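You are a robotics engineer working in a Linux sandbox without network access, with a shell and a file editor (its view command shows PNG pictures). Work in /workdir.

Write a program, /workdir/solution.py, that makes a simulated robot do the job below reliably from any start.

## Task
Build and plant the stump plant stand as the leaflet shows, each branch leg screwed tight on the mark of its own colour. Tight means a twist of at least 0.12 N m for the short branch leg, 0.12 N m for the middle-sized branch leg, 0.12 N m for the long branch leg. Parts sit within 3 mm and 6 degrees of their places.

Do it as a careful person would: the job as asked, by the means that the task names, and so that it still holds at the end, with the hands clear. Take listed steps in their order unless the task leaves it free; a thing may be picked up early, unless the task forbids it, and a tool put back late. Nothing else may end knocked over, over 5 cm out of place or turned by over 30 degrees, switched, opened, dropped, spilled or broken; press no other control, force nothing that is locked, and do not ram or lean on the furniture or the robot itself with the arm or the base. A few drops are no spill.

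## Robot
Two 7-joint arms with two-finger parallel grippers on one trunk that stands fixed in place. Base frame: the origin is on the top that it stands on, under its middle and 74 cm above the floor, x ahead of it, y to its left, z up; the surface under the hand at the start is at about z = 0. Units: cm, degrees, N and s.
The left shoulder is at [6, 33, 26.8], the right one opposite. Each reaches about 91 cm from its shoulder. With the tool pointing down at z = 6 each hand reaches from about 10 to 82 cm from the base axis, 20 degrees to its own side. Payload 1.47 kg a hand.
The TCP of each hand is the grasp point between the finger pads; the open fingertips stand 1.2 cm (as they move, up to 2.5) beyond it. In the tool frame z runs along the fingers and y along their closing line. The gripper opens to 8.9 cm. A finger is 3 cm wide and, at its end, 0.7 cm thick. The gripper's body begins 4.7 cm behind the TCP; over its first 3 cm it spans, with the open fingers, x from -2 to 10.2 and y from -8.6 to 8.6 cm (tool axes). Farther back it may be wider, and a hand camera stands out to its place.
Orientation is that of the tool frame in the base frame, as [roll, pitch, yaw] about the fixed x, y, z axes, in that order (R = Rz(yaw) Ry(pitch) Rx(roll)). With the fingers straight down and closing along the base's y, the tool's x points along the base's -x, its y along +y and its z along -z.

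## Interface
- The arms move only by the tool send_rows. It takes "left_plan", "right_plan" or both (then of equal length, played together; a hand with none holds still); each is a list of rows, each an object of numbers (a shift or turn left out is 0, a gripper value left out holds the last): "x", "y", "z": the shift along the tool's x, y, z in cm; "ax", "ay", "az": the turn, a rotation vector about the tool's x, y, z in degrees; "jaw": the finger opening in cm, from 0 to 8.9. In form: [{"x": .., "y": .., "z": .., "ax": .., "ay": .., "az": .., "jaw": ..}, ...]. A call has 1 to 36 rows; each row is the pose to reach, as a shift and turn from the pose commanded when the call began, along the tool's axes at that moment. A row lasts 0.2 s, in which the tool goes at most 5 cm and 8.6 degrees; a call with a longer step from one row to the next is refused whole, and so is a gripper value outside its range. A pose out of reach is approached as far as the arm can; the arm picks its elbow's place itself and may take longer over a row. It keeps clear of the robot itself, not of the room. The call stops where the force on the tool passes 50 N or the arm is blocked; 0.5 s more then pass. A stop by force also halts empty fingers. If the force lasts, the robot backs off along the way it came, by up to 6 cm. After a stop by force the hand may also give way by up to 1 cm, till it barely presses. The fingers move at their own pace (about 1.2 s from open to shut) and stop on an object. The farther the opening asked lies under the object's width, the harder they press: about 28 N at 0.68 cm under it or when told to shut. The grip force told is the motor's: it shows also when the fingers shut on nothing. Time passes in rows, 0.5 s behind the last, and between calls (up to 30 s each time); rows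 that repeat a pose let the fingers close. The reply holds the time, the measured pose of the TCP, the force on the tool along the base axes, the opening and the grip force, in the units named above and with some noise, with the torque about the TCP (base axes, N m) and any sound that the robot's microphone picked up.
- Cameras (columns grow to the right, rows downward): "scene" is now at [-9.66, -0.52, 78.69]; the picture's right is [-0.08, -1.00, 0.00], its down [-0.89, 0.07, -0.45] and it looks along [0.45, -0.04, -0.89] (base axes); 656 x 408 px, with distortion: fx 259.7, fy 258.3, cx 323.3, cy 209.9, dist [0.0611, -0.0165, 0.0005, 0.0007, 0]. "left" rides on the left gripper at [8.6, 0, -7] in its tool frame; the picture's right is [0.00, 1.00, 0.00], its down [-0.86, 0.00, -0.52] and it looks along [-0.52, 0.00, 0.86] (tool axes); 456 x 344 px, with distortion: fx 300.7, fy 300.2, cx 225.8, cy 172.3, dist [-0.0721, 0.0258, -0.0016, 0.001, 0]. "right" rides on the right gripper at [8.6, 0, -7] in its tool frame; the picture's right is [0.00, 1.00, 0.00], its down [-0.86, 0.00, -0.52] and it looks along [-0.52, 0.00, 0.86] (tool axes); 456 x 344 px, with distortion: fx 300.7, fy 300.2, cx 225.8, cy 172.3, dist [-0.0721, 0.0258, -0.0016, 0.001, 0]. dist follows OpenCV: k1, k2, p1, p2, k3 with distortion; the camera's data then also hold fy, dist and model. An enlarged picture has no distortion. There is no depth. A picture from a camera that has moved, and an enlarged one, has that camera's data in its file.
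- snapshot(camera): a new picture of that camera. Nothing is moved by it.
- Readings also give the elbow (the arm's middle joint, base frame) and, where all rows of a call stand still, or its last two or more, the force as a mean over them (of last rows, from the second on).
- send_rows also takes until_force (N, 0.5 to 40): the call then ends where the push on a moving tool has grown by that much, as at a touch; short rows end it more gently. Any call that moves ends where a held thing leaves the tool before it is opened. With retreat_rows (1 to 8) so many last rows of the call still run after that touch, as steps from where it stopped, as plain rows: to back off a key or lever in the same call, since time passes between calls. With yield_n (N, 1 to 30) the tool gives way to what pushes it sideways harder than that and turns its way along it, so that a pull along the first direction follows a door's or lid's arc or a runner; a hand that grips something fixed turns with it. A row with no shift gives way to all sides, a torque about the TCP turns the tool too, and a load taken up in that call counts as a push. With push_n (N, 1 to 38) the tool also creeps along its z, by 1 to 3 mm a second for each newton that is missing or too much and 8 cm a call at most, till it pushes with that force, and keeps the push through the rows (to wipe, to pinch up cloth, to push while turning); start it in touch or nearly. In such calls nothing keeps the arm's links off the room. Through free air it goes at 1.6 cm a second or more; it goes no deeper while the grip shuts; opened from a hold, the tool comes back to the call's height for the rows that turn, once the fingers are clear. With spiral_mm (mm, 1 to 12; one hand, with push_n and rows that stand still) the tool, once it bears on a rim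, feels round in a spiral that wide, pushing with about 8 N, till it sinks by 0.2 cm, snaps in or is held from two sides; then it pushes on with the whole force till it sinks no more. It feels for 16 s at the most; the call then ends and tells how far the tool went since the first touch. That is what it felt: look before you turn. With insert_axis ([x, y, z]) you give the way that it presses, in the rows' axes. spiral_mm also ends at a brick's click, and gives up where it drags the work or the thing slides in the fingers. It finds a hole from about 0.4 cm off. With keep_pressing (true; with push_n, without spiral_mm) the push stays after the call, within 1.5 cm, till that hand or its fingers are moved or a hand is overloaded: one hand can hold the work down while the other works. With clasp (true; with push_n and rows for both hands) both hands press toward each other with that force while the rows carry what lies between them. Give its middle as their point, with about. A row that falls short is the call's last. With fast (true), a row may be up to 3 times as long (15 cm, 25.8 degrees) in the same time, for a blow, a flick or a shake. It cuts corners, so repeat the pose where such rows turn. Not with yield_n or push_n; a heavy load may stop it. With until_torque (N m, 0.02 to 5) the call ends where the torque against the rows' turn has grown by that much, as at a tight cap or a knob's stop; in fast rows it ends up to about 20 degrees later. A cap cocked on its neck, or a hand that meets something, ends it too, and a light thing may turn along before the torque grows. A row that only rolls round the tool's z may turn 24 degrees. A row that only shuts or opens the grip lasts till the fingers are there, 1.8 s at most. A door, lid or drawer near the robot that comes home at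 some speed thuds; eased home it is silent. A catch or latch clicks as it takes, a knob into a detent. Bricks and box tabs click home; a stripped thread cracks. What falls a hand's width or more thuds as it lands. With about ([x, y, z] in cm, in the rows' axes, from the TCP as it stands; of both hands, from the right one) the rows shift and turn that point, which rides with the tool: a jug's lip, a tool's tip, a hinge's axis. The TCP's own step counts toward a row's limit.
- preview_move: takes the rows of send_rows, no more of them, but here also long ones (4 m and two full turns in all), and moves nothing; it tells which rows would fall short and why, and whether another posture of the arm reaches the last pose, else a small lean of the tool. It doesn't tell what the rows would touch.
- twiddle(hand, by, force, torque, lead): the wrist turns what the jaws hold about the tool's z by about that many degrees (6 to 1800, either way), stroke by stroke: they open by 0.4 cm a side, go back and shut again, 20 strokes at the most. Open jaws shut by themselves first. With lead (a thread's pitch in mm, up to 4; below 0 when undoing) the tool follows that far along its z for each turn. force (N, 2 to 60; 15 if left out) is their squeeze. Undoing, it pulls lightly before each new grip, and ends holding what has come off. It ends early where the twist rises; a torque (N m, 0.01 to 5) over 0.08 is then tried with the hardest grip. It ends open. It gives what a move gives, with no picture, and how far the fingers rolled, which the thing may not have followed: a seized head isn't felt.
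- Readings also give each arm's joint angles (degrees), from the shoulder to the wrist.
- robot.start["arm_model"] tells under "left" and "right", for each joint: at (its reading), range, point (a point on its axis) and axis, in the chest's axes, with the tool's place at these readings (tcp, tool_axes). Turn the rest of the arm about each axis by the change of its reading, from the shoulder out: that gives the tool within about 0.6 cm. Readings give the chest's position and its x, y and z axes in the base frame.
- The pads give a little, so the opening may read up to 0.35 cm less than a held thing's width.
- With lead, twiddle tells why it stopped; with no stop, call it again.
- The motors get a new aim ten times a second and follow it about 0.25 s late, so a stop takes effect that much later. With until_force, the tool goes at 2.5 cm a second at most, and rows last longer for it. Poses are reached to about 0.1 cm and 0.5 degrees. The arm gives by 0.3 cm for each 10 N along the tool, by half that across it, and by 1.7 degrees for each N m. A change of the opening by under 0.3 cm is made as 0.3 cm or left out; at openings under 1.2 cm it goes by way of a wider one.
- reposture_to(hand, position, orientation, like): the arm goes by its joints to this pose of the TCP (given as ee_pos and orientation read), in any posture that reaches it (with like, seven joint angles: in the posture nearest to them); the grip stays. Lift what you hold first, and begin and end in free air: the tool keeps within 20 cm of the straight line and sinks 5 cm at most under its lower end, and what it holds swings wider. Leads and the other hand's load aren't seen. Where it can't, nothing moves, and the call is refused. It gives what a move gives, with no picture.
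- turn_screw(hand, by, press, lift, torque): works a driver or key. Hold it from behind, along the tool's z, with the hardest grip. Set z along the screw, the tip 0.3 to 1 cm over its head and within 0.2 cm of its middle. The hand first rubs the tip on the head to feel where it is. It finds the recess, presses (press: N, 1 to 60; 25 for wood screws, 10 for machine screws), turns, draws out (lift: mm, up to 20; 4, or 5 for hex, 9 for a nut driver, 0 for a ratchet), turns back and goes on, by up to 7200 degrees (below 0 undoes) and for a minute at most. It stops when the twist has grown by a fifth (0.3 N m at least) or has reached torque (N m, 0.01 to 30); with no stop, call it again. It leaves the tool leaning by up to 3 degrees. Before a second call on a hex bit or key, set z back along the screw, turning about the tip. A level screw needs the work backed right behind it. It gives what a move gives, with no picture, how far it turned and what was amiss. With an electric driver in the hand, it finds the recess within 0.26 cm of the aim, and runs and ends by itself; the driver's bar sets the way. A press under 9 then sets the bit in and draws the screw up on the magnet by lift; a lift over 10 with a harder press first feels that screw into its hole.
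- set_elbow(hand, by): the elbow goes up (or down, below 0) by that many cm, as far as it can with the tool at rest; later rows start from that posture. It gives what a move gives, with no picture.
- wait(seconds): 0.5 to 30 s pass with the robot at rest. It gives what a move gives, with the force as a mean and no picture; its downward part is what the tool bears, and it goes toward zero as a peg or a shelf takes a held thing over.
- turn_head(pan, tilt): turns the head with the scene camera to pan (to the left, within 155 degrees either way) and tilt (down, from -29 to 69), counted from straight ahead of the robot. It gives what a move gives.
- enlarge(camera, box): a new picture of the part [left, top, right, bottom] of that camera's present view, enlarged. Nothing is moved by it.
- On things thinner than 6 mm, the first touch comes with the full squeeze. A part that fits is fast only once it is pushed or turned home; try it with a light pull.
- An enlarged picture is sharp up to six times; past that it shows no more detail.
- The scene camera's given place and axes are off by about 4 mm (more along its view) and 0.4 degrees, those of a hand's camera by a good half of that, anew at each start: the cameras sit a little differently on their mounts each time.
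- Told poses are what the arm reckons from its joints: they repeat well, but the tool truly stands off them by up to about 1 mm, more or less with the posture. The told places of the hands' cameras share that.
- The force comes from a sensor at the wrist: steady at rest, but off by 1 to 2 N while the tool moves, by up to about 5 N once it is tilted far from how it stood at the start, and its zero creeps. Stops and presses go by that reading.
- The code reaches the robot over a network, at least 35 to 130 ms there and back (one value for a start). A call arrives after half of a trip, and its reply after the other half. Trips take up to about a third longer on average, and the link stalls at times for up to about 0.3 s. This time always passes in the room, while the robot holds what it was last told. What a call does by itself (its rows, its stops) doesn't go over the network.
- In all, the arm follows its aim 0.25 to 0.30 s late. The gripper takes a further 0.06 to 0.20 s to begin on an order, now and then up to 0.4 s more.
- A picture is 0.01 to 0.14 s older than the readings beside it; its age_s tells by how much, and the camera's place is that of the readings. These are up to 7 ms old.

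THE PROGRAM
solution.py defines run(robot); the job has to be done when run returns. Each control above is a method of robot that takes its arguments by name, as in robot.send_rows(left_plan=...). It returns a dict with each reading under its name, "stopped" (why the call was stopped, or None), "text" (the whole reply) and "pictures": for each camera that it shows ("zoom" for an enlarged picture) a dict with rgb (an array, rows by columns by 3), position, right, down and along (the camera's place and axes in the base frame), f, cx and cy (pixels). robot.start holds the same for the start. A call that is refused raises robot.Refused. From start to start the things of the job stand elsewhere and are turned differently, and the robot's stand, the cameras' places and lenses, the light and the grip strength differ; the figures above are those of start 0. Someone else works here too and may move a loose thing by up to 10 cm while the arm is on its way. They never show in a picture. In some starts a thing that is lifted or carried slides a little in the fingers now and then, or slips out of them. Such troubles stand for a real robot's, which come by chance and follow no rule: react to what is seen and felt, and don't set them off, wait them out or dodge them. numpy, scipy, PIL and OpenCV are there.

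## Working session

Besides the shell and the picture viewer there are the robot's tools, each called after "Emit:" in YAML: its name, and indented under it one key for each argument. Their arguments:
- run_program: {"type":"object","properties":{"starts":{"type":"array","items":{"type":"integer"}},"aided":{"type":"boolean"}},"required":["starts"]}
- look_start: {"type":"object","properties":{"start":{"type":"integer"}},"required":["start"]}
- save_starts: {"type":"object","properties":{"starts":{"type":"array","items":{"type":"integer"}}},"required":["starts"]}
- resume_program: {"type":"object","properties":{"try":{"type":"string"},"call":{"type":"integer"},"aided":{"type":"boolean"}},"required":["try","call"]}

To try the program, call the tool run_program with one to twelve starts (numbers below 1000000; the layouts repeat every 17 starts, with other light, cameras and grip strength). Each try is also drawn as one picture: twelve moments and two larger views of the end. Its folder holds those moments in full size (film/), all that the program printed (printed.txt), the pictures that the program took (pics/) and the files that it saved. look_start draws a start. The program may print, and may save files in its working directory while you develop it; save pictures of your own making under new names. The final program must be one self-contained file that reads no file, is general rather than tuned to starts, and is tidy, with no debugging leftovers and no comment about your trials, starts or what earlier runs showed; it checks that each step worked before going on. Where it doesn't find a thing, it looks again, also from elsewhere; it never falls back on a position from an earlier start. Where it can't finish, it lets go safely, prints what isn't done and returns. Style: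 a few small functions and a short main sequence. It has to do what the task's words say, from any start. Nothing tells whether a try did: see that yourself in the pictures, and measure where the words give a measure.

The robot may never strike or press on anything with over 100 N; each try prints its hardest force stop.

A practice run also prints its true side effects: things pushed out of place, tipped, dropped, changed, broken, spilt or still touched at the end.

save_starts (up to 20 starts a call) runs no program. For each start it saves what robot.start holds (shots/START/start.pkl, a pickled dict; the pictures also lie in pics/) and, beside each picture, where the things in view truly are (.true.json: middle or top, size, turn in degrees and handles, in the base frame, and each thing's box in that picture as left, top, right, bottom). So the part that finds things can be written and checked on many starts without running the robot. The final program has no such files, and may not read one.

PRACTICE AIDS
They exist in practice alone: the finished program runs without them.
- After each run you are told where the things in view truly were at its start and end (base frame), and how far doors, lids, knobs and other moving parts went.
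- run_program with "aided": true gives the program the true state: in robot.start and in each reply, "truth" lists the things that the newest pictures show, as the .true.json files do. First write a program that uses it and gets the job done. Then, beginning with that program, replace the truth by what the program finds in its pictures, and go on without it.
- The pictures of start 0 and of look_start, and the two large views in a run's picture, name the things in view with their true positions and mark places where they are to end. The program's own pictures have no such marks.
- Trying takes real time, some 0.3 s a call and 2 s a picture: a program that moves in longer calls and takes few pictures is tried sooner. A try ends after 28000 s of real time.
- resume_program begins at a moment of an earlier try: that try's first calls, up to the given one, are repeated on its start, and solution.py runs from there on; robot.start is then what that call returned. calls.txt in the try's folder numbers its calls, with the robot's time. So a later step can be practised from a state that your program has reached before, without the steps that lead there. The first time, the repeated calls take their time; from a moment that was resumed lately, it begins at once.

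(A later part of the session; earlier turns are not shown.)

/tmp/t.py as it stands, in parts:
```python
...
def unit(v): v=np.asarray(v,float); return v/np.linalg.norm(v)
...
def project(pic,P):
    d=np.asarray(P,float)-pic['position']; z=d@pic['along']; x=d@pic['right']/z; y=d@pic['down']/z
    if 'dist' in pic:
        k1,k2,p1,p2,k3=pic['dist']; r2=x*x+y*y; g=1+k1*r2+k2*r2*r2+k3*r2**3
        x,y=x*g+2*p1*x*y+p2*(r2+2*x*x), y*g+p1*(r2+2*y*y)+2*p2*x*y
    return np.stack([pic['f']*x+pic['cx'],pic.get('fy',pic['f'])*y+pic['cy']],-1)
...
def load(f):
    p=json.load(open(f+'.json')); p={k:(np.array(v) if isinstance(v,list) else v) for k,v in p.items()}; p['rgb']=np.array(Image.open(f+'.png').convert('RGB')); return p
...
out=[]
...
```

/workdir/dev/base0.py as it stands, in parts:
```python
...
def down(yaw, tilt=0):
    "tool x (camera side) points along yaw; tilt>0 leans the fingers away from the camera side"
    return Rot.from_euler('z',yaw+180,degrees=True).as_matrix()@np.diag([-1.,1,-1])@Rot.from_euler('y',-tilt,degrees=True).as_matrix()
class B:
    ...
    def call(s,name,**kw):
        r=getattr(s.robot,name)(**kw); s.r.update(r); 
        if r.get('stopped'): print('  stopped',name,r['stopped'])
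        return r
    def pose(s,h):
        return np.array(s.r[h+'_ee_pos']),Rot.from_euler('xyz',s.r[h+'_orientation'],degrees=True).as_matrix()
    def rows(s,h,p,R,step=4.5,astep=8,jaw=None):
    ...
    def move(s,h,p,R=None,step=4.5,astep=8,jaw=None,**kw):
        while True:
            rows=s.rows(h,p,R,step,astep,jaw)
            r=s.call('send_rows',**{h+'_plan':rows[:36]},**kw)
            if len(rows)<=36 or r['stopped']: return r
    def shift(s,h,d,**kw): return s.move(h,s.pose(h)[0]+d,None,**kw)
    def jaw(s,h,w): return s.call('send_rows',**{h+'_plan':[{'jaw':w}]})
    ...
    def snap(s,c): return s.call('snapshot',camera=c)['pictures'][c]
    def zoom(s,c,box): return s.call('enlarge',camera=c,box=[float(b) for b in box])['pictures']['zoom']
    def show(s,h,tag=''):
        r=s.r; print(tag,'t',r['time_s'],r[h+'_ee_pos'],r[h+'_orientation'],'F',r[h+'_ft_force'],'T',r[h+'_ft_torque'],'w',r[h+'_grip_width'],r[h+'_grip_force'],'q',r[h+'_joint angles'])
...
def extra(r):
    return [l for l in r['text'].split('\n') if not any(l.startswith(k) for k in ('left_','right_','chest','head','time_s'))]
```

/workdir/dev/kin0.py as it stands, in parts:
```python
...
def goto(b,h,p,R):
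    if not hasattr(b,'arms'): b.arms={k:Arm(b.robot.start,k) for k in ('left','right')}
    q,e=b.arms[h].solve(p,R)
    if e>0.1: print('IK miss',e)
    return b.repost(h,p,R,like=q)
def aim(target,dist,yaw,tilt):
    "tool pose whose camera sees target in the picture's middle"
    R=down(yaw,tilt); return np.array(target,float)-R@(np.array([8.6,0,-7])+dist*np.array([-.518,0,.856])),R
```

View /tmp/l.png

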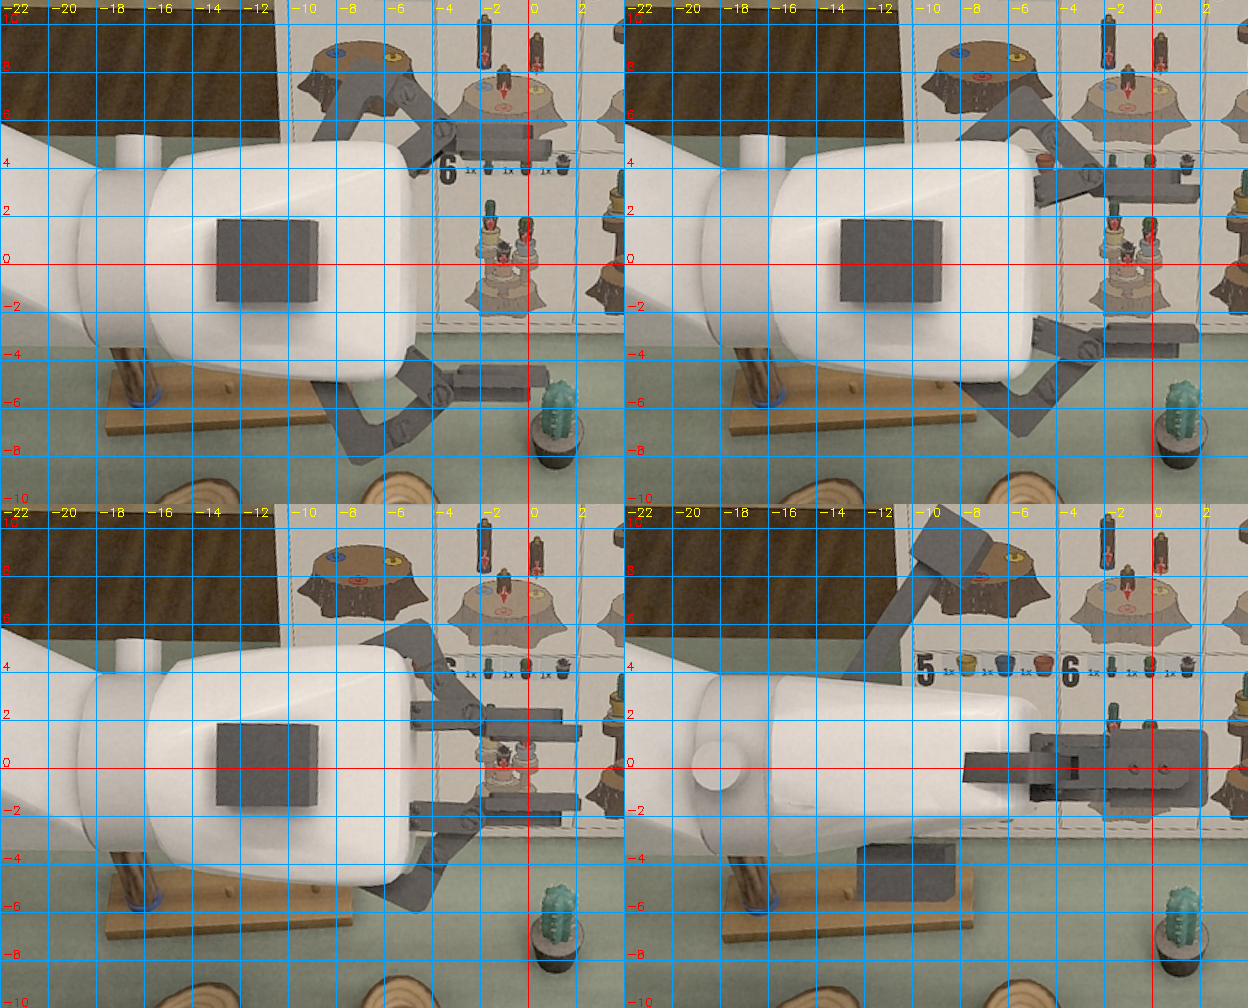

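```bash
cd /workdir; cat dev/base0.py dev/kin0.py > solution.py; cat >> solution.py <<'E'
def run(robot):
    b=B(robot); t0=time.time(); out={}
    for h in ('left','right'):
        p,R=b.pose(h); b.move(h,[p[0],p[1],40],R)
    def look(h,name,P,yaws,tilt,dist=16,half=70):
        p0,R0=b.pose(h)
        if p0[2]<18: b.move(h,[p0[0],p0[1],18])
        for yaw in yaws:
            p,R=aim(P,dist,yaw,tilt)
            try: goto(b,h,[p[0],p[1],max(p[2],18)],R)
            except robot.Refused: continue
            b.move(h,p,R)
            z=b.zoom(h,[228-half*1.326,172-half,228+half*1.326,172+half]); out[name]=(z,dict(b.r,pictures=None)); 
            pickle.dump(out,open('geo.pkl','wb')); return
        print('no view',name)
    goto(b,'right',[30,-45,40],down(-30))
    look('left','slice',[34.8,5.1,1],(0,90),-31,24,60)
    look('left','slice2',[34.6,19,1],(-90,0),35,34,45)
    look('left','mid',[21,13.8,1],(-64,),-31,24,60)
    look('left','short',[32.6,27.1,1],(-90,0),25,30,35)
    look('left','long',[45.6,21.7,5],(-170,-140),35,30,80)
    look('left','stump',[27.3,-11.8,5],(0,-30),-31,26,110)
    b.shift('left',[0,0,20]); goto(b,'left',[30,30,40],down(0))
    look('right','stump2',[27.3,-11.8,5],(90,110,60),40,36,80)
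    look('right','saucer',[37.7,-31,1],(-90,-60),35,30,35)
    look('right','pot',[54.8,-41.6,2],(170,130,-140),35,30,35)
    look('right','pot2',[46.2,-43.4,2],(0,),-31,22,45)
    look('right','ros',[42.4,-15.5,3],(-100,-120),35,34,35)
    look('right','col',[41.6,-5.2,4],(100,120,140),35,34,42)
    b.shift('right',[0,0,20])
    look('right','barrel',[11.2,-43.2,3],(-30,-60,0),30,36,35)
    print('real',time.time()-t0,b.r['time_s'])
E
```

```text
(no output)
```

Emit:
run_program:
  starts: [5]
  aided: true

```text
start 5: the program ran to its end; ended at 78 s after 57 calls; force stops 0; side effects: none; picture: runs/006_start5/film.png
truly, at the start (base frame, cm): stump foot middle [27.3, -11.8, 2.9], turned -93.0 degrees; log slice middle [34.8, 5.1, 1.0], turned 6.0 degrees; pot saucer middle [27.7, -28.9, 0.8], turned 15.0 degrees; orange thumb pot middle [54.8, -41.6, 2.1], turned 70.0 degrees; rosette succulent middle [42.4, -15.5, 2.9], turned -64.0 degrees; log slice middle [22.9, 22.5, 1.0], turned 17.0 degrees; pot saucer middle [24.8, -39.8, 0.8], turned -132.0 degrees; blue thumb pot middle [46.2, -43.4, 2.1], turned 159.0 degrees; log slice middle [34.6, 19.0, 1.0], turned -40.0 degrees; pot saucer middle [37.7, -31.0, 0.8], turned -78.0 degrees; yellow thumb pot middle [43.6, -23.0, 2.1], turned 123.0 degrees; column cactus middle [41.6, -5.2, 4.0], turned 16.0 degrees; short branch leg middle [32.6, 27.1, 1.1], turned 172.0 degrees; middle-sized branch leg middle [21.0, 13.8, 1.1], turned -154.0 degrees; long branch leg middle [45.6, 23.7, 5.9], turned -86.0 degrees; plant stand leaflet middle [61.6, -6.8, 13.3], turned -90.0 degrees
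truly, at the end (base frame, cm): stump foot middle [27.3, -11.8, 2.9], turned -93.0 degrees; log slice middle [34.8, 5.1, 1.0], turned 6.0 degrees; pot saucer middle [27.7, -28.9, 0.8], turned 15.0 degrees; orange thumb pot middle [54.8, -41.6, 2.1], turned 70.0 degrees; rosette succulent middle [42.4, -15.5, 2.9], turned -64.0 degrees; log slice middle [22.9, 22.5, 1.0], turned 17.0 degrees; pot saucer middle [24.8, -39.8, 0.8], turned -132.0 degrees; blue thumb pot middle [46.2, -43.4, 2.1], turned 159.0 degrees; barrel cactus middle [11.2, -43.2, 3.2], turned -2.0 degrees; log slice middle [34.6, 19.0, 1.0], turned -40.0 degrees; pot saucer middle [37.7, -31.0, 0.8], turned -78.0 degrees; yellow thumb pot middle [43.6, -23.0, 2.1], turned 123.0 degrees; column cactus middle [41.6, -5.2, 4.0], turned 16.0 degrees; short branch leg middle [32.6, 27.1, 1.1], turned 172.0 degrees; middle-sized branch leg middle [21.0, 13.8, 1.1], turned -154.0 degrees; long branch leg middle [45.6, 23.7, 5.9], turned -86.0 degrees
IK miss 8.3847599003355
IK miss 0.1306699886359959
real 84.78208947181702 77.5
```

```bash
cd /workdir; cp geo.pkl dev/geo5.pkl; python3 -c "
from PIL import Image
import numpy as np,pickle
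d=pickle.load(open('dev/geo5.pkl','rb')); print(list(d))
a=[v[0]['rgb'] for v in d.values()]; print([x.shape for x in a])
while len(a)%3: a.append(a[0]*0)
Image.fromarray((255*(np.vstack([np.hstack(a[i:i+3]) for i in range(0,len(a),3)])/255.)**.8).astype(np.uint8)).save('/tmp/l.png')
"
```

```text
cp: cannot stat 'geo.pkl': No such file or directory
Traceback (most recent call last):
  File "<string>", line 4, in <module>
    d=pickle.load(open('dev/geo5.pkl','rb')); print(list(d))
                  ~~~~^^^^^^^^^^^^^^^^^^^^^
FileNotFoundError: [Errno 2] No such file or directory: 'dev/geo5.pkl'
```

View /tmp/l.png

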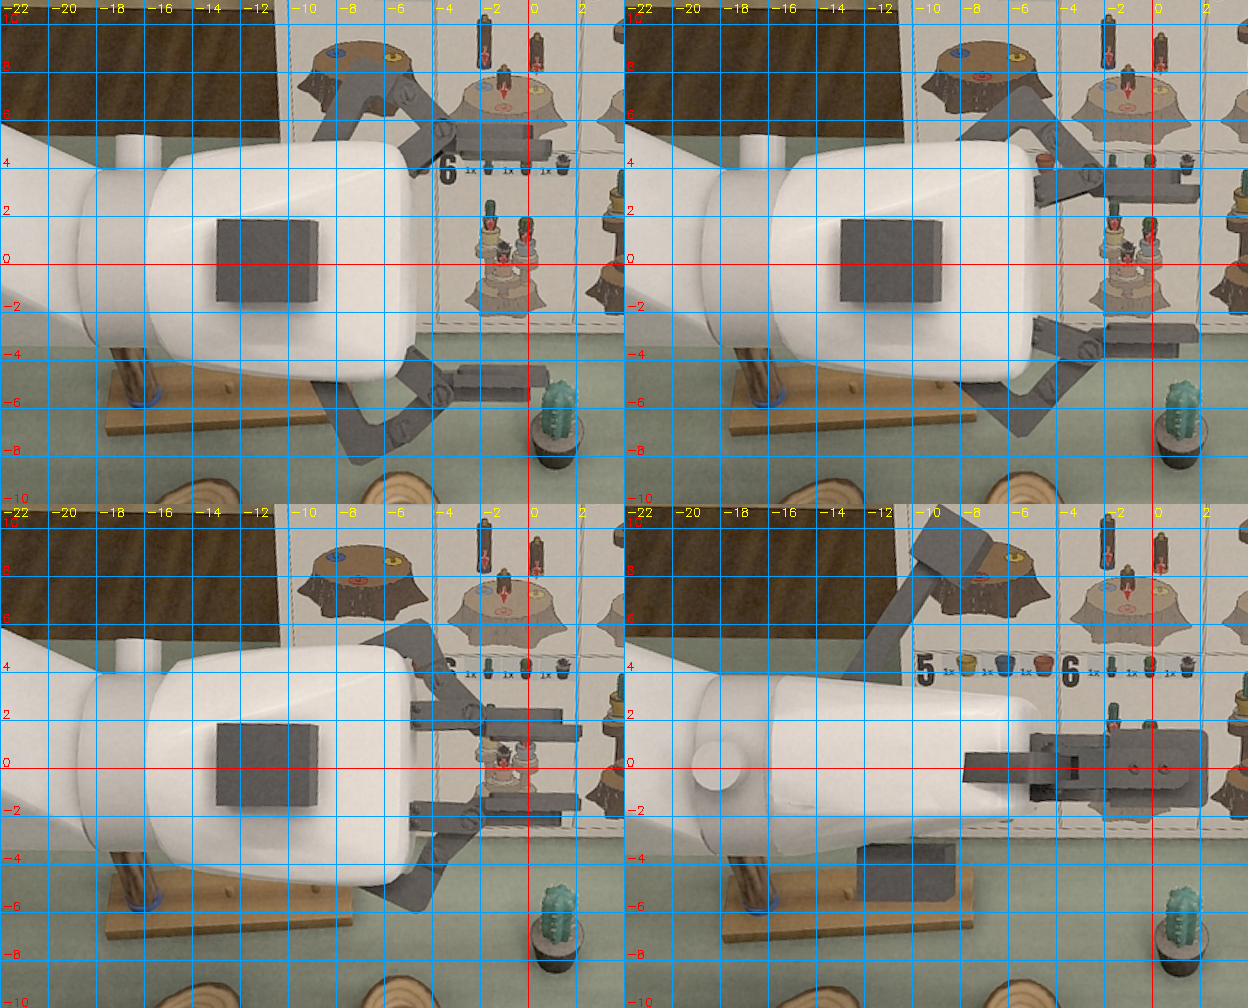

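```bash
cd /workdir; ls runs/006_start5; cp runs/006_start5/geo.pkl dev/geo5.pkl || cp $(find runs/006_start5 -name geo.pkl) dev/geo5.pkl; python3 -c "
from PIL import Image
import numpy as np,pickle
d=pickle.load(open('dev/geo5.pkl','rb')); print(list(d))
a=[v[0]['rgb'] for v in d.values()]; print([x.shape for x in a])
while len(a)%3: a.append(a[0]*0)
Image.fromarray((255*(np.vstack([np.hstack(a[i:i+3]) for i in range(0,len(a),3)])/255.)**.8).astype(np.uint8)).save('/tmp/g.png')
"
```

```text
calls.txt
film
film.png
geo.pkl
pics
printed.txt
solution.py
['slice', 'slice2', 'mid', 'short', 'long', 'stump', 'stump2', 'saucer', 'pot', 'pot2', 'ros', 'col', 'barrel']
[(347, 456, 3), (347, 456, 3), (347, 456, 3), (347, 456, 3), (347, 456, 3), (347, 456, 3), (347, 456, 3), (347, 456, 3), (347, 456, 3), (347, 456, 3), (347, 456, 3), (347, 456, 3), (347, 456, 3)]
```

View /tmp/g.png

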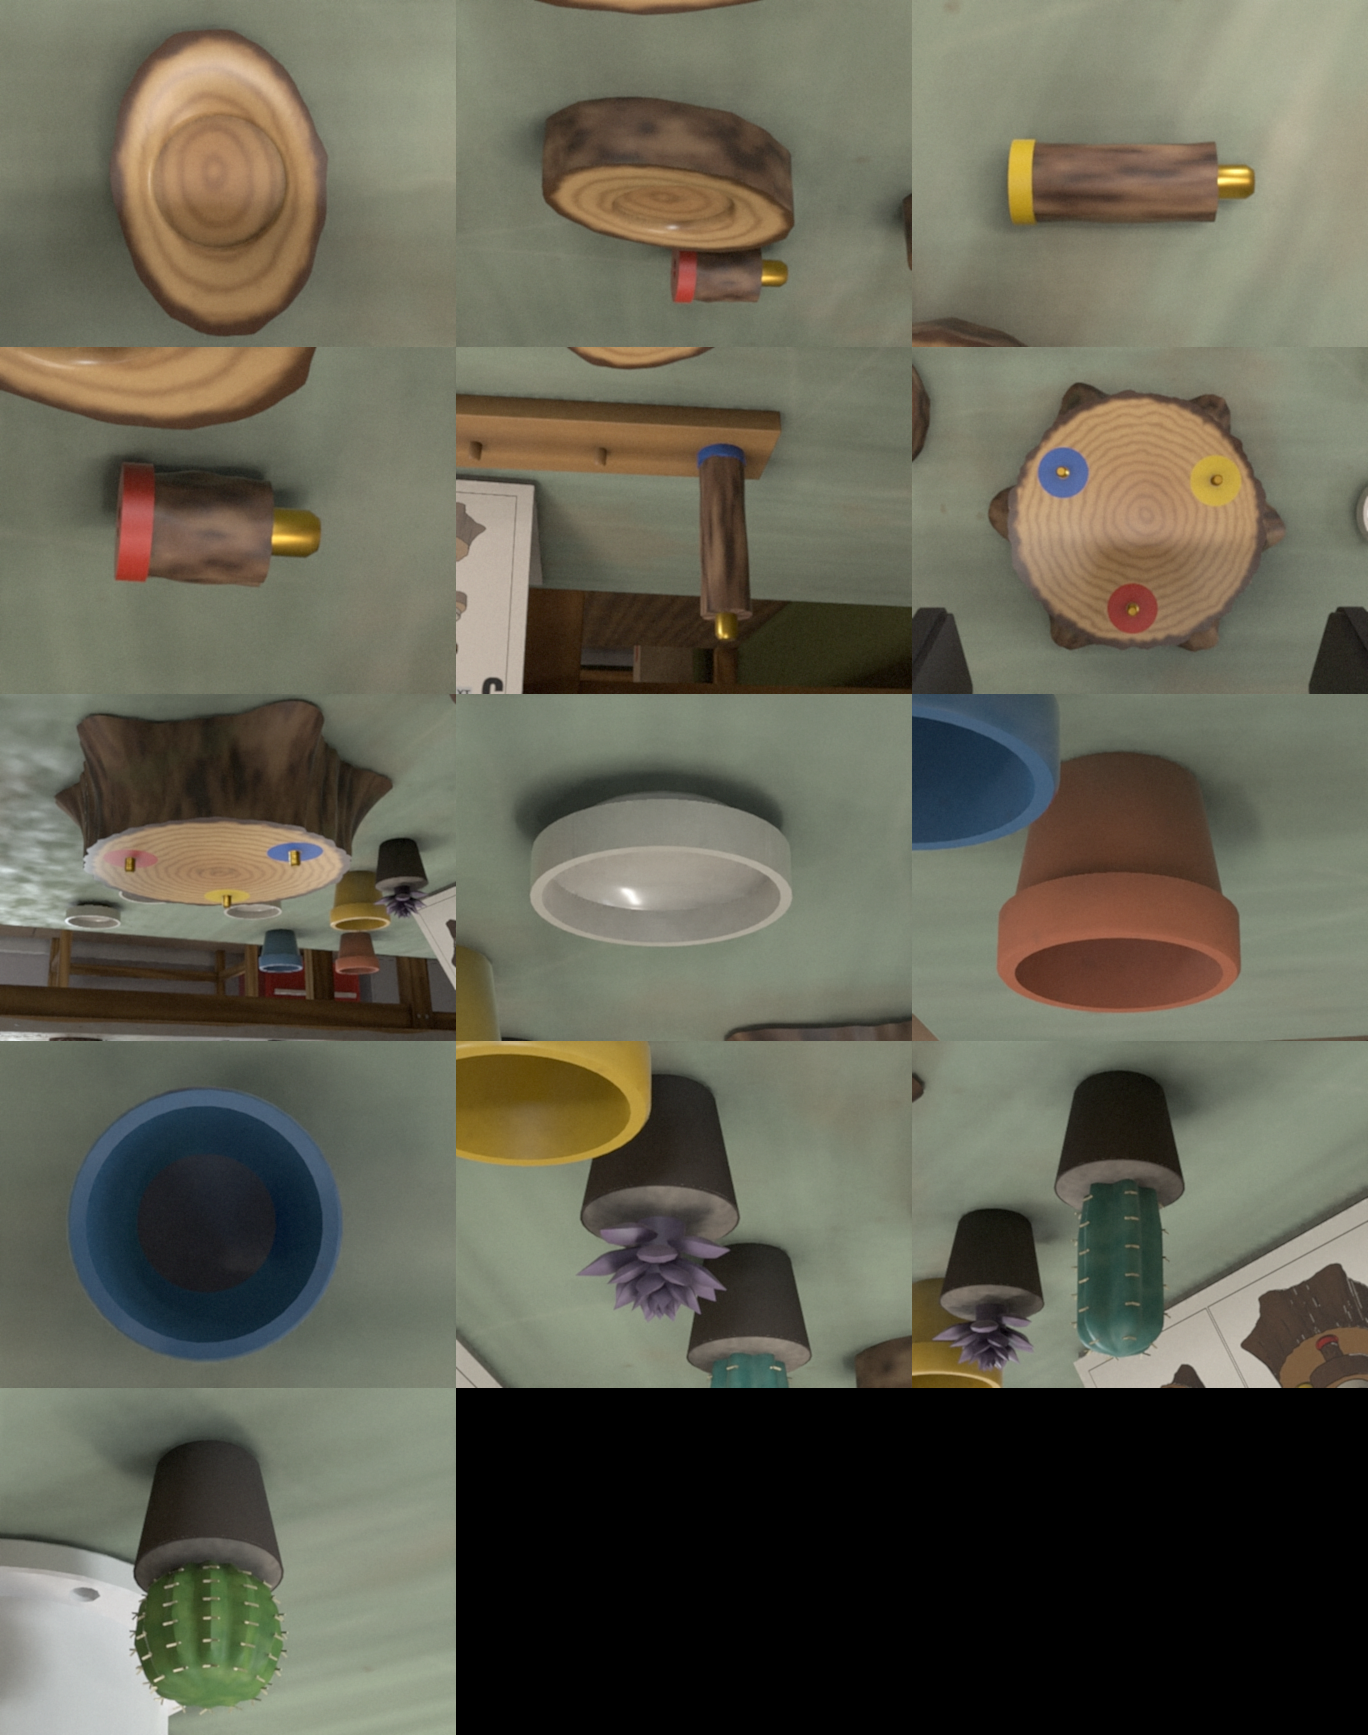

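```bash
cd /workdir; cat dev/base0.py > /tmp/t.py; cat >> /tmp/t.py <<'E'
import json,cv2
from PIL import Image
d=pickle.load(open('dev/geo5.pkl','rb'))
def grid(p,O,u,v,ur,vr,S):
    a,b_=np.meshgrid(np.arange(ur[0]*S,ur[1]*S)/S,np.arange(vr[1]*S,vr[0]*S,-1)/S)
    W=np.array(O)+a[...,None]*u+b_[...,None]*v
    m=project(p,W).astype(np.float32); im=cv2.remap(p['rgb'],m[...,0],m[...,1],cv2.INTER_LINEAR)
    im=(255*(im/255.)**0.6).astype(np.uint8); o=im.copy()
    for k in range(ur[0],ur[1]):
        cv2.line(im,((k-ur[0])*S,0),((k-ur[0])*S,999),(255,0,0) if k==0 else (0,160,255),1)
    for k in range(vr[0],vr[1]):
        cv2.line(im,(0,(vr[1]-k)*S),(999,(vr[1]-k)*S),(255,0,0) if k==0 else (0,160,255),1)
    return im//2+o//2
out=[]
for n,c in (('saucer',[37.7,-31,0]),('pot',[54.8,-41.6,0]),('ros',[42.4,-15.5,0]),('col',[41.6,-5.2,0]),('barrel',[11.2,-43.2,0]),('long',[45.6,23.7,1.2])):
    p=d[n][0]; w=np.array(c)-p['position']; u=unit([-w[1],w[0],0])
    out.append(grid(p,c,u,np.array([0,0,1.]),(-3,3),(-1,10),40))
A=np.hstack(out)
def dirs(y): y=np.radians(y); return np.array([np.cos(y),np.sin(y),0]),np.array([-np.sin(y),np.cos(y),0])
B_=np.hstack([grid(d['slice'][0],[34.8,5.1,2],*dirs(6),(-5,5),(-4,4),40),grid(d['mid'][0],[21,13.8,1.1],*dirs(-154),(-4,4),(-4,4),40),grid(d['stump'][0],[27.3,-11.8,5],*dirs(-93),(-10,10),(-10,10),16)])
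B_=np.pad(B_,((0,0),(0,A.shape[1]-B_.shape[1]),(0,0)))
Image.fromarray(np.vstack([A,B_])).save('/tmp/g.png')
E
python3 /tmp/t.py
```

```text
(no output)
```

View /tmp/g.png

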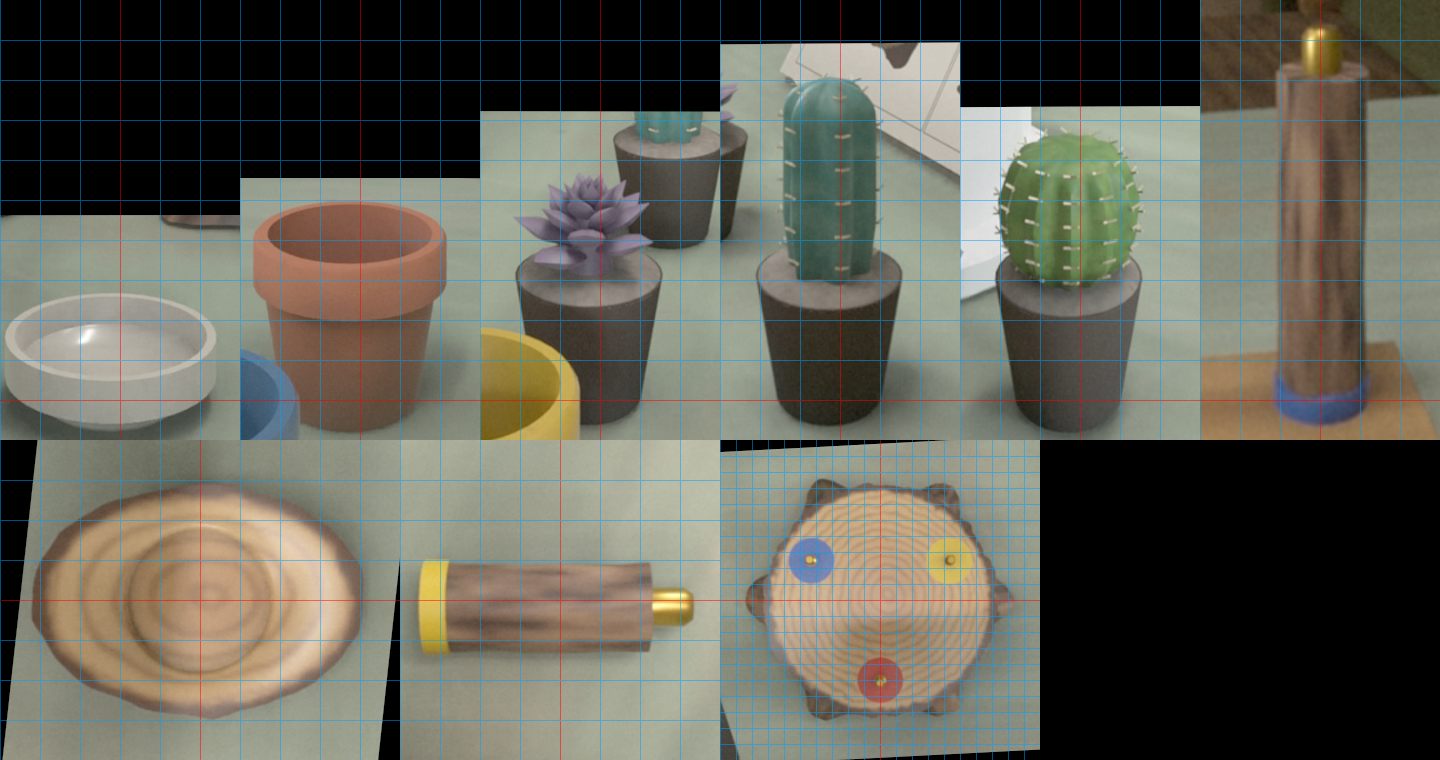

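```bash
cd /workdir; cat >> dev/kin0.py <<'E'
def tip(w): return -3.0+np.sqrt(30.25-(w/2-.9)**2)
def T(b,name,k=0):
    b.snap('scene') if False else None
    return [t for t in b.r['truth'] if name in t['name']][k]
def studs(t):
    c=t['centre']; return {n:np.array([c[0]+5*np.cos(np.radians(t['yaw']+a)),c[1]+5*np.sin(np.radians(t['yaw']+a)),5.0]) for n,a in (('short',-90),('middle',30),('long',150))}
def roll(b,h,deg,step=15,**kw):
    n=int(np.ceil(abs(deg)/step)); return b.call('send_rows',**{h+'_plan':[{'az':deg*i/n} for i in range(1,n+1)]},**kw)
E
cat dev/base0.py dev/kin0.py > solution.py; cat >> solution.py <<'E'
def run(robot):
    b=B(robot); t0=time.time(); h='left'
    S=studs(T(b,'stump')); L=np.array(T(b,'long')['centre'])
    for k in ('left','right'):
        p,R=b.pose(k); b.move(k,[p[0],p[1],35],R)
    goto(b,'right',[30,-50,40],down(-30))
    R=down(60)
    goto(b,h,[L[0],L[1],20],R); b.jaw(h,4); b.move(h,[L[0],L[1],9.5],R); b.show(h,'at')
    b.jaw(h,1.0); b.show(h,'grip'); b.snap(h)
    b.move(h,[L[0],L[1],11],R,step=.5); b.show(h,'pull')
    b.move(h,[L[0],L[1],18],R); b.show(h,'up'); b.snap(h); print(T(b,'long'))
    s=S['long']; R=down(60)
    goto(b,h,[s[0],s[1],18],R); b.move(h,[s[0],s[1],14.5],R); b.show(h,'over'); b.snap(h); print(T(b,'long'),s)
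    r=b.move(h,[s[0],s[1],13],R,step=.1,until_force=3); b.show(h,'touch'); print(extra(r))
    r=b.call('send_rows',left_plan=[{}]*3,push_n=8,spiral_mm=3); b.show(h,'spiral'); print(extra(r)); b.snap(h); print(T(b,'long'))
    for i in range(4):
        r=roll(b,h,60,push_n=5,until_torque=0.1); b.show(h,'turn'); print(extra(r))
    b.snap(h); print(T(b,'long'))
    for i in range(2):
        r=b.call('twiddle',hand=h,by=720,force=20,torque=0.16,lead=1.0); b.show(h,'tw'); print(extra(r)); b.snap(h); print(T(b,'long'),T(b,'stump'))
    print('real',time.time()-t0,b.r['time_s'])
E
```

```text
(no output)
```

Emit:
run_program:
  starts: [5]
  aided: true

```text
start 5: the program ran to its end; ended at 136 s after 26 calls; force stops 0; side effects: none; picture: runs/007_start5/film.png
truly, at the start (base frame, cm): stump foot middle [27.3, -11.8, 2.9], turned -93.0 degrees; log slice middle [34.8, 5.1, 1.0], turned 6.0 degrees; pot saucer middle [27.7, -28.9, 0.8], turned 15.0 degrees; orange thumb pot middle [54.8, -41.6, 2.1], turned 70.0 degrees; rosette succulent middle [42.4, -15.5, 2.9], turned -64.0 degrees; log slice middle [22.9, 22.5, 1.0], turned 17.0 degrees; pot saucer middle [24.8, -39.8, 0.8], turned -132.0 degrees; blue thumb pot middle [46.2, -43.4, 2.1], turned 159.0 degrees; log slice middle [34.6, 19.0, 1.0], turned -40.0 degrees; pot saucer middle [37.7, -31.0, 0.8], turned -78.0 degrees; yellow thumb pot middle [43.6, -23.0, 2.1], turned 123.0 degrees; column cactus middle [41.6, -5.2, 4.0], turned 16.0 degrees; short branch leg middle [32.6, 27.1, 1.1], turned 172.0 degrees; middle-sized branch leg middle [21.0, 13.8, 1.1], turned -154.0 degrees; long branch leg middle [45.6, 23.7, 5.9], turned -86.0 degrees; plant stand leaflet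 middle [61.6, -6.8, 13.3], turned -90.0 degrees
truly, at the end (base frame, cm): stump foot middle [27.5, -11.5, 2.9], turned -90.0 degrees; log slice middle [34.8, 5.1, 1.0], turned 6.0 degrees; pot saucer middle [27.7, -28.9, 0.8], turned 15.0 degrees; orange thumb pot middle [54.8, -41.6, 2.1], turned 70.0 degrees; rosette succulent middle [42.4, -15.5, 2.9], turned -64.0 degrees; log slice middle [22.9, 22.5, 1.0], turned 17.0 degrees; pot saucer middle [24.8, -39.8, 0.8], turned -132.0 degrees; blue thumb pot middle [46.2, -43.4, 2.1], turned 159.0 degrees; barrel cactus middle [11.2, -43.2, 3.2], turned -2.0 degrees; log slice middle [34.6, 19.0, 1.0], turned -40.0 degrees; pot saucer middle [37.7, -31.0, 0.8], turned -78.0 degrees; yellow thumb pot middle [43.6, -23.0, 2.1], turned 123.0 degrees; column cactus middle [41.6, -5.2, 4.0], turned 16.0 degrees; short branch leg middle [32.6, 27.1, 1.1], turned 172.0 degrees; middle-sized branch leg middle [21.0, 13.8, 1.1], turned -154.0 degrees; long branch leg middle [30.0, -7.2, 9.7], turned -77.0 degrees
47.6, 119.1]
["left joints allow a turn about the tool's z of: [290.0, -50.0]", 'the left tool went since the first touch: [-0.02, 0.63, -0.43]', 'stopped in row 3 (left hand): it sank and bears again, or is held from two sides; the commanded pose is now the measured one']
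{'name': 'long branch leg', 'centre': [30.0, -7.2, 10.1], 'size': [2.2, 2.2, 9.3], 'yaw': -87.0, 'tilt': 0, 'foot_top_z': [5.4, 14.7]}
turn t 38.4 [30.04, -7.16, 13.58] [179.7, 0.0, -0.1] F [-1.7, 2.3, 4.8] T [0.11, 0.05, 0.02] w 2.24 24.3 q [51.9, 6.4, 7.3, 125.6, -0.8, 47.9, 59.6]
["left joints allow a turn about the tool's z of: [230.0, -110.0]"]
turn t 39.7 [30.01, -7.21, 13.59] [179.7, -0.3, -60.0] F [-1.4, 0.0, 3.5] T [0.03, 0.03, 0.01] w 2.24 24.3 q [47.6, 6.5, 11.6, 125.6, -1.4, 47.8, 0.1]
["left joints allow a turn about the tool's z of: [180.0, -170.0]"]
turn t 41.1 [29.91, -7.23, 13.55] [-180.0, -0.4, -120.2] F [-2.4, 0.7, 4.5] T [0.08, 0.29, 0.02] w 2.24 24.0 q [43.3, 6.6, 16.1, 125.6, -2.0, 47.9, -59.6]
["left joints allow a turn about the tool's z of: [120.0, -230.0]"]
turn t 42.5 [29.92, -7.16, 13.53] [-179.8, -0.3, 179.9] F [-5.0, 3.3, 6.3] T [0.33, 0.17, 0.0] w 2.24 23.6 q [38.9, 6.8, 20.6, 125.6, -2.7, 48.1, -119.0]
["left joints allow a turn about the tool's z of: [60.0, -290.0]"]
{'name': 'long branch leg', 'centre': [30.0, -7.2, 10.0], 'size': [2.2, 2.2, 9.3], 'yaw': 33.0, 'tilt': 0, 'foot_top_z': [5.3, 14.6]}
tw t 91.8 [29.93, -7.15, 13.45] [-179.8, -0.3, 179.9] F [-0.2, 0.1, 0.0] T [-0.03, -0.03, -0.01] w 3.4 0.0 q [27.7, 7.6, 31.9, 125.5, -4.9, 48.1, -117.4]
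['fingers rolled: 720.0', 'strokes: 5']
{'name': 'long branch leg', 'centre': [30.0, -7.2, 9.8], 'size': [2.2, 2.2, 9.3], 'yaw': 32.0, 'tilt': 0, 'foot_top_z': [5.1, 14.4]} {'name': 'stump foot', 'centre': [27.5, -11.5, 2.9], 'size': [20.0, 18.0, 5.8], 'yaw': -90.0, 'tilt': 0, 'foot_top_z': [0.0, 5.8]}
  stopped twiddle the twist at the wrist rose to the torque asked for
tw t 135.9 [29.98, -7.19, 13.37] [179.5, -1.0, -54.1] F [-0.1, 0.1, 0.5] T [-0.03, -0.03, 0.01] w 3.4 0.0 q [33.2, 6.7, 26.3, 126.6, -3.6, 46.4, 7.6]
['fingers rolled: 454.0', 'strokes: 5', 'stopped: the twist at the wrist rose to the torque asked for']
{'name': 'long branch leg', 'centre': [30.0, -7.2, 9.7], 'size': [2.2, 2.2, 9.3], 'yaw': -77.0, 'tilt': 0, 'foot_top_z': [5.0, 14.3]} {'name': 'stump foot', 'centre': [27.5, -11.5, 2.9], 'size': [20.0, 18.0, 5.8], 'yaw': -90.0, 'tilt': 0, 'foot_top_z': [0.0, 5.8]}
real 151.16536903381348 135.9
```

```bash
cd /workdir; cat runs/007_start5/printed.txt | cut -c1-420
```

```text
at t 13.6 [45.68, 23.7, 9.54] [-179.9, -0.3, 59.8] F [0.4, 0.0, 0.1] T [-0.01, 0.04, 0.01] w 4.05 0.1 q [13.1, 0.8, 0.2, 140.4, -0.5, 38.9, 73.5]
grip t 15.0 [45.63, 23.71, 9.46] [-179.8, -0.3, 60.3] F [0.0, -0.1, 0.1] T [0.0, -0.02, -0.01] w 2.24 23.6 q [13.1, 0.8, 0.2, 140.4, -0.5, 38.9, 74.0]
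pull t 16.4 [45.64, 23.75, 11.02] [-180.0, 0.2, 59.8] F [0.1, -0.1, -0.4] T [-0.01, 0.0, 0.0] w 2.24 24.0 q [12.9, -1.3, 0.1, 139.8, 0.3, 41.6, 72.7]
up t 17.4 [45.45, 23.74, 18.0] [180.0, 0.2, 59.9] F [-0.7, -0.2, -0.7] T [0.03, -0.1, 0.0] w 2.24 23.5 q [12.7, -8.8, 0.4, 134.8, 0.3, 54.0, 72.8]
{'name': 'long branch leg', 'centre': [45.4, 23.6, 14.4], 'size': [2.2, 2.2, 9.3], 'yaw': -86.0, 'tilt': 1, 'foot_top_z': [9.8, 19.1]}
over t 21.4 [29.98, -7.64, 14.58] [-179.8, 0.0, 59.9] F [0.1, -0.2, -0.4] T [0.03, 0.01, 0.01] w 2.24 23.9 q [57.0, 6.3, 2.4, 123.7, -0.2, 50.2, 119.5]
{'name': 'long branch leg', 'centre': [29.9, -7.7, 11.0], 'size': [2.2, 2.2, 9.3], 'yaw': -86.0, 'tilt': 1, 'foot_top_z': [6.3, 15.6]} [30.02319518 -7.60664716  5.        ]
  stopped send_rows stopped in row 8 (left hand): the force on the tool changed by as much as was asked; the commanded pose now lies on the row's line, as far along as the tool got
touch t 23.6 [30.0, -7.63, 14.05] [-179.8, 0.0, 59.9] F [0.1, -0.1, 0.4] T [0.0, 0.0, 0.0] w 2.24 24.1 q [57.0, 6.8, 2.5, 124.0, -0.2, 49.4, 119.5]
["left joints allow a turn about the tool's z of: [300.0, -50.0]", "stopped in row 8 (left hand): the force on the tool changed by as much as was asked; the commanded pose now lies on the row's line, as far along as the tool got"]
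  stopped send_rows stopped in row 3 (left hand): it sank and bears again, or is held from two sides; the commanded pose is now the measured one
spiral t 36.8 [30.0, -7.08, 13.63] [179.7, 0.4, 60.0] F [-0.6, 1.3, 1.0] T [0.0, -0.03, 0.0] w 2.24 23.9 q [56.1, 6.0, 3.0, 126.0, -0.2, 47.6, 119.1]
["left joints allow a turn about the tool's z of: [290.0, -50.0]", 'the left tool went since the first touch: [-0.02, 0.63, -0.43]', 'stopped in row 3 (left hand): it sank and bears again, or is held from two sides; the commanded pose is now the measured one']
{'name': 'long branch leg', 'centre': [30.0, -7.2, 10.1], 'size': [2.2, 2.2, 9.3], 'yaw': -87.0, 'tilt': 0, 'foot_top_z': [5.4, 14.7]}
turn t 38.4 [30.04, -7.16, 13.58] [179.7, 0.0, -0.1] F [-1.7, 2.3, 4.8] T [0.11, 0.05, 0.02] w 2.24 24.3 q [51.9, 6.4, 7.3, 125.6, -0.8, 47.9, 59.6]
["left joints allow a turn about the tool's z of: [230.0, -110.0]"]
turn t 39.7 [30.01, -7.21, 13.59] [179.7, -0.3, -60.0] F [-1.4, 0.0, 3.5] T [0.03, 0.03, 0.01] w 2.24 24.3 q [47.6, 6.5, 11.6, 125.6, -1.4, 47.8, 0.1]
["left joints allow a turn about the tool's z of: [180.0, -170.0]"]
turn t 41.1 [29.91, -7.23, 13.55] [-180.0, -0.4, -120.2] F [-2.4, 0.7, 4.5] T [0.08, 0.29, 0.02] w 2.24 24.0 q [43.3, 6.6, 16.1, 125.6, -2.0, 47.9, -59.6]
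["left joints allow a turn about the tool's z of: [120.0, -230.0]"]
turn t 42.5 [29.92, -7.16, 13.53] [-179.8, -0.3, 179.9] F [-5.0, 3.3, 6.3] T [0.33, 0.17, 0.0] w 2.24 23.6 q [38.9, 6.8, 20.6, 125.6, -2.7, 48.1, -119.0]
["left joints allow a turn about the tool's z of: [60.0, -290.0]"]
{'name': 'long branch leg', 'centre': [30.0, -7.2, 10.0], 'size': [2.2, 2.2, 9.3], 'yaw': 33.0, 'tilt': 0, 'foot_top_z': [5.3, 14.6]}
tw t 91.8 [29.93, -7.15, 13.45] [-179.8, -0.3, 179.9] F [-0.2, 0.1, 0.0] T [-0.03, -0.03, -0.01] w 3.4 0.0 q [27.7, 7.6, 31.9, 125.5, -4.9, 48.1, -117.4]
['fingers rolled: 720.0', 'strokes: 5']
{'name': 'long branch leg', 'centre': [30.0, -7.2, 9.8], 'size': [2.2, 2.2, 9.3], 'yaw': 32.0, 'tilt': 0, 'foot_top_z': [5.1, 14.4]} {'name': 'stump foot', 'centre': [27.5, -11.5, 2.9], 'size': [20.0, 18.0, 5.8], 'yaw': -90.0, 'tilt': 0, 'foot_top_z': [0.0, 5.8]}
  stopped twiddle the twist at the wrist rose to the torque asked for
tw t 135.9 [29.98, -7.19, 13.37] [179.5, -1.0, -54.1] F [-0.1, 0.1, 0.5] T [-0.03, -0.03, 0.01] w 3.4 0.0 q [33.2, 6.7, 26.3, 126.6, -3.6, 46.4, 7.6]
['fingers rolled: 454.0', 'strokes: 5', 'stopped: the twist at the wrist rose to the torque asked for']
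{'name': 'long branch leg', 'centre': [30.0, -7.2, 9.7], 'size': [2.2, 2.2, 9.3], 'yaw': -77.0, 'tilt': 0, 'foot_top_z': [5.0, 14.3]} {'name': 'stump foot', 'centre': [27.5, -11.5, 2.9], 'size': [20.0, 18.0, 5.8], 'yaw': -90.0, 'tilt': 0, 'foot_top_z': [0.0, 5.8]}
real 151.16536903381348 135.9
```

```bash
cd /workdir; cat runs/007_start5/calls.txt | head -18 | tr '\n' ';'; cat dev/base0.py dev/kin0.py > solution.py; cat >> solution.py <<'E'
def run(robot):
    b=B(robot); t0=time.time(); h='left'
    b.snap(h)
    s=studs(T(b,'stump'))['long']; R=down(60)
    f=open('log.txt','w')
    for ax in (0,1):
        for o in (-.3,-.2,-.12,-.06,0,.06,.12,.2,.3):
            p=s.copy(); p[ax]+=o
            b.move(h,[p[0],p[1],14.35],R); b.move(h,[p[0],p[1],14.35],R); p0=b.pose(h)[0]
            r=b.call('send_rows',left_plan=b.rows(h,[p[0],p[1],13.3],R,step=.12),until_force=6)
            print(ax,o,np.round(p0-s,2),np.round(b.pose(h)[0]-s,2),r['left_ft_force'],r['left_ft_torque'],r['time_s'],file=f,flush=True)
            b.shift(h,[0,0,14.35-b.pose(h)[0][2]])
        b.snap(h); print(T(b,'stump'),T(b,'long'),file=f,flush=True)
    print('real',time.time()-t0,b.r['time_s'])
E
sed -i "s/if r.get('stopped'): print('  stopped',name,r\['stopped'\])/if r.get('stopped') and 'asked' not in r['stopped']: print('  stopped',name,r['stopped'][:90])/" dev/base0.py solution.py
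```

```text
1 1.2 s send_rows;2 2.1 s send_rows;3 5.8 s reposture_to;4 10.9 s reposture_to;5 12.4 s send_rows;6 13.6 s send_rows;7 15.0 s send_rows;8 15.0 s snapshot;9 16.4 s send_rows;10 17.4 s send_rows;11 17.4 s snapshot;12 19.9 s reposture_to;13 21.4 s send_rows;14 21.4 s snapshot;15 23.6 s send_rows;16 36.8 s send_rows;17 36.8 s snapshot;18 38.4 s send_rows;
```

Emit:
resume_program:
  try: "007_start5"
  call: 13
  aided: true

```text
start 5: the program ran to its end; ended at 102 s after 75 calls; force stops 0; side effects: ps leg2 is still touched; picture: runs/008_start5/film.png
truly, at the start (base frame, cm): stump foot middle [27.3, -11.8, 2.9], turned -93.0 degrees; log slice middle [34.8, 5.1, 1.0], turned 6.0 degrees; pot saucer middle [27.7, -28.9, 0.8], turned 15.0 degrees; orange thumb pot middle [54.8, -41.6, 2.1], turned 70.0 degrees; rosette succulent middle [42.4, -15.5, 2.9], turned -64.0 degrees; log slice middle [22.9, 22.5, 1.0], turned 17.0 degrees; pot saucer middle [24.8, -39.8, 0.8], turned -132.0 degrees; blue thumb pot middle [46.2, -43.4, 2.1], turned 159.0 degrees; log slice middle [34.6, 19.0, 1.0], turned -40.0 degrees; pot saucer middle [37.7, -31.0, 0.8], turned -78.0 degrees; yellow thumb pot middle [43.6, -23.0, 2.1], turned 123.0 degrees; column cactus middle [41.6, -5.2, 4.0], turned 16.0 degrees; short branch leg middle [32.6, 27.1, 1.1], turned 172.0 degrees; middle-sized branch leg middle [21.0, 13.8, 1.1], turned -154.0 degrees; long branch leg middle [45.6, 23.7, 5.9], turned -86.0 degrees; plant stand leaflet middle [61.6, -6.8, 13.3], turned -90.0 degrees
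truly, at the end (base frame, cm): stump foot middle [27.3, -11.4, 3.0], turned -92.0 degrees; log slice middle [34.8, 5.1, 1.0], turned 6.0 degrees; pot saucer middle [27.7, -28.9, 0.8], turned 15.0 degrees; orange thumb pot middle [54.8, -41.6, 2.1], turned 70.0 degrees; rosette succulent middle [42.4, -15.5, 2.9], turned -64.0 degrees; log slice middle [22.9, 22.5, 1.0], turned 17.0 degrees; pot saucer middle [24.8, -39.8, 0.8], turned -132.0 degrees; blue thumb pot middle [46.2, -43.4, 2.1], turned 159.0 degrees; barrel cactus middle [11.2, -43.2, 3.2], turned -2.0 degrees; log slice middle [34.6, 19.0, 1.0], turned -40.0 degrees; pot saucer middle [37.7, -31.0, 0.8], turned -78.0 degrees; yellow thumb pot middle [43.6, -23.0, 2.1], turned 123.0 degrees; column cactus middle [41.6, -5.2, 4.0], turned 16.0 degrees; short branch leg middle [32.6, 27.1, 1.1], turned 172.0 degrees; middle-sized branch leg middle [21.0, 13.8, 1.1], turned -154.0 degrees; long branch leg middle [29.9, -7.3, 10.3], turned -87.0 degrees
real 113.03768682479858 102.3
```

```bash
cd /workdir; cat runs/008*/log.txt
```

```text
0 -0.3 [-0.26  0.05  9.29] [-0.24 -0.01  9.07] [-0.2, 0.2, 0.5] [0.0, -0.02, 0.0] 25.1
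0 -0.2 [-0.17 -0.06  9.38] [-0.21 -0.09  9.06] [-0.1, 0.2, 0.7] [0.02, -0.01, 0.01] 29.4
0 -0.12 [-0.11  0.02  9.39] [-0.06 -0.04  9.05] [-0.2, 0.2, 0.6] [0.03, 0.02, 0.0] 33.7
0 -0.06 [-0.02  0.04  9.29] [-0.03  0.02  9.04] [-0.3, 0.2, 0.5] [0.0, -0.01, 0.0] 37.9
0 0 [0.05 0.02 9.34] [ 0.04 -0.08  9.07] [-0.2, 0.3, 0.6] [0.02, 0.01, 0.0] 42.2
0 0.06 [ 0.05 -0.08  9.42] [ 0.06 -0.01  9.05] [0.0, 0.4, 0.5] [0.01, 0.02, -0.01] 46.4
0 0.12 [ 0.14 -0.01  9.34] [0.12 0.06 9.02] [-0.6, 0.7, 0.5] [0.06, 0.0, 0.0] 50.4
0 0.2 [0.23 0.05 9.27] [0.12 0.11 8.66] [-2.2, 2.8, 1.8] [0.03, -0.05, 0.0] 54.6
0 0.3 [0.34 0.08 9.29] [ 0.32 -0.01  9.06] [-0.1, 0.3, 0.5] [0.01, 0.02, 0.0] 60.3
{'name': 'stump foot', 'centre': [27.3, -11.7, 2.9], 'size': [20.0, 18.0, 5.8], 'yaw': -93.0, 'tilt': 0, 'foot_top_z': [0.0, 5.8]} {'name': 'long branch leg', 'centre': [30.3, -7.7, 10.8], 'size': [2.2, 2.2, 9.3], 'yaw': -86.0, 'tilt': 0, 'foot_top_z': [6.1, 15.4]}
1 -0.3 [-0.03 -0.29  9.35] [-0.   -0.31  9.03] [-0.2, 0.3, 0.7] [0.03, 0.01, 0.0] 64.6
1 -0.2 [-0.02 -0.17  9.29] [ 0.03 -0.2   9.03] [-0.2, 0.4, 0.6] [0.01, 0.0, 0.0] 68.7
1 -0.12 [-0.08 -0.13  9.28] [ 0.01 -0.15  9.05] [-0.1, 0.2, 0.7] [0.01, -0.01, 0.0] 72.8
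1 -0.06 [-0.02 -0.04  9.36] [-0.01 -0.08  9.04] [-0.2, 0.3, 0.5] [0.02, -0.01, 0.0] 77.0
1 0 [0.01 0.08 9.25] [ 0.02 -0.1   9.05] [-0.3, 0.4, 0.6] [0.01, -0.01, -0.01] 81.2
1 0.06 [-0.08  0.09  9.39] [-0.07  0.05  9.06] [-0.3, 0.2, 0.9] [0.04, -0.02, -0.01] 85.5
1 0.12 [0.01 0.17 9.34] [0.05 0.17 8.65] [0.3, 0.4, 0.6] [-0.02, -0.07, 0.01] 90.4
1 0.2 [0.12 0.2  9.42] [0.17 0.33 8.66] [1.7, 2.4, 0.8] [-0.03, -0.01, -0.02] 96.7
1 0.3 [-0.02  0.32  9.42] [-0.01  0.42  8.65] [-0.6, 1.0, 0.5] [0.0, -0.03, -0.01] 101.6
{'name': 'stump foot', 'centre': [27.3, -11.4, 3.0], 'size': [20.0, 18.0, 5.8], 'yaw': -92.0, 'tilt': 1, 'foot_top_z': [-0.1, 6.1]} {'name': 'long branch leg', 'centre': [29.9, -7.3, 10.2], 'size': [2.2, 2.2, 9.3], 'yaw': -87.0, 'tilt': 1, 'foot_top_z': [5.6, 14.9]}
```

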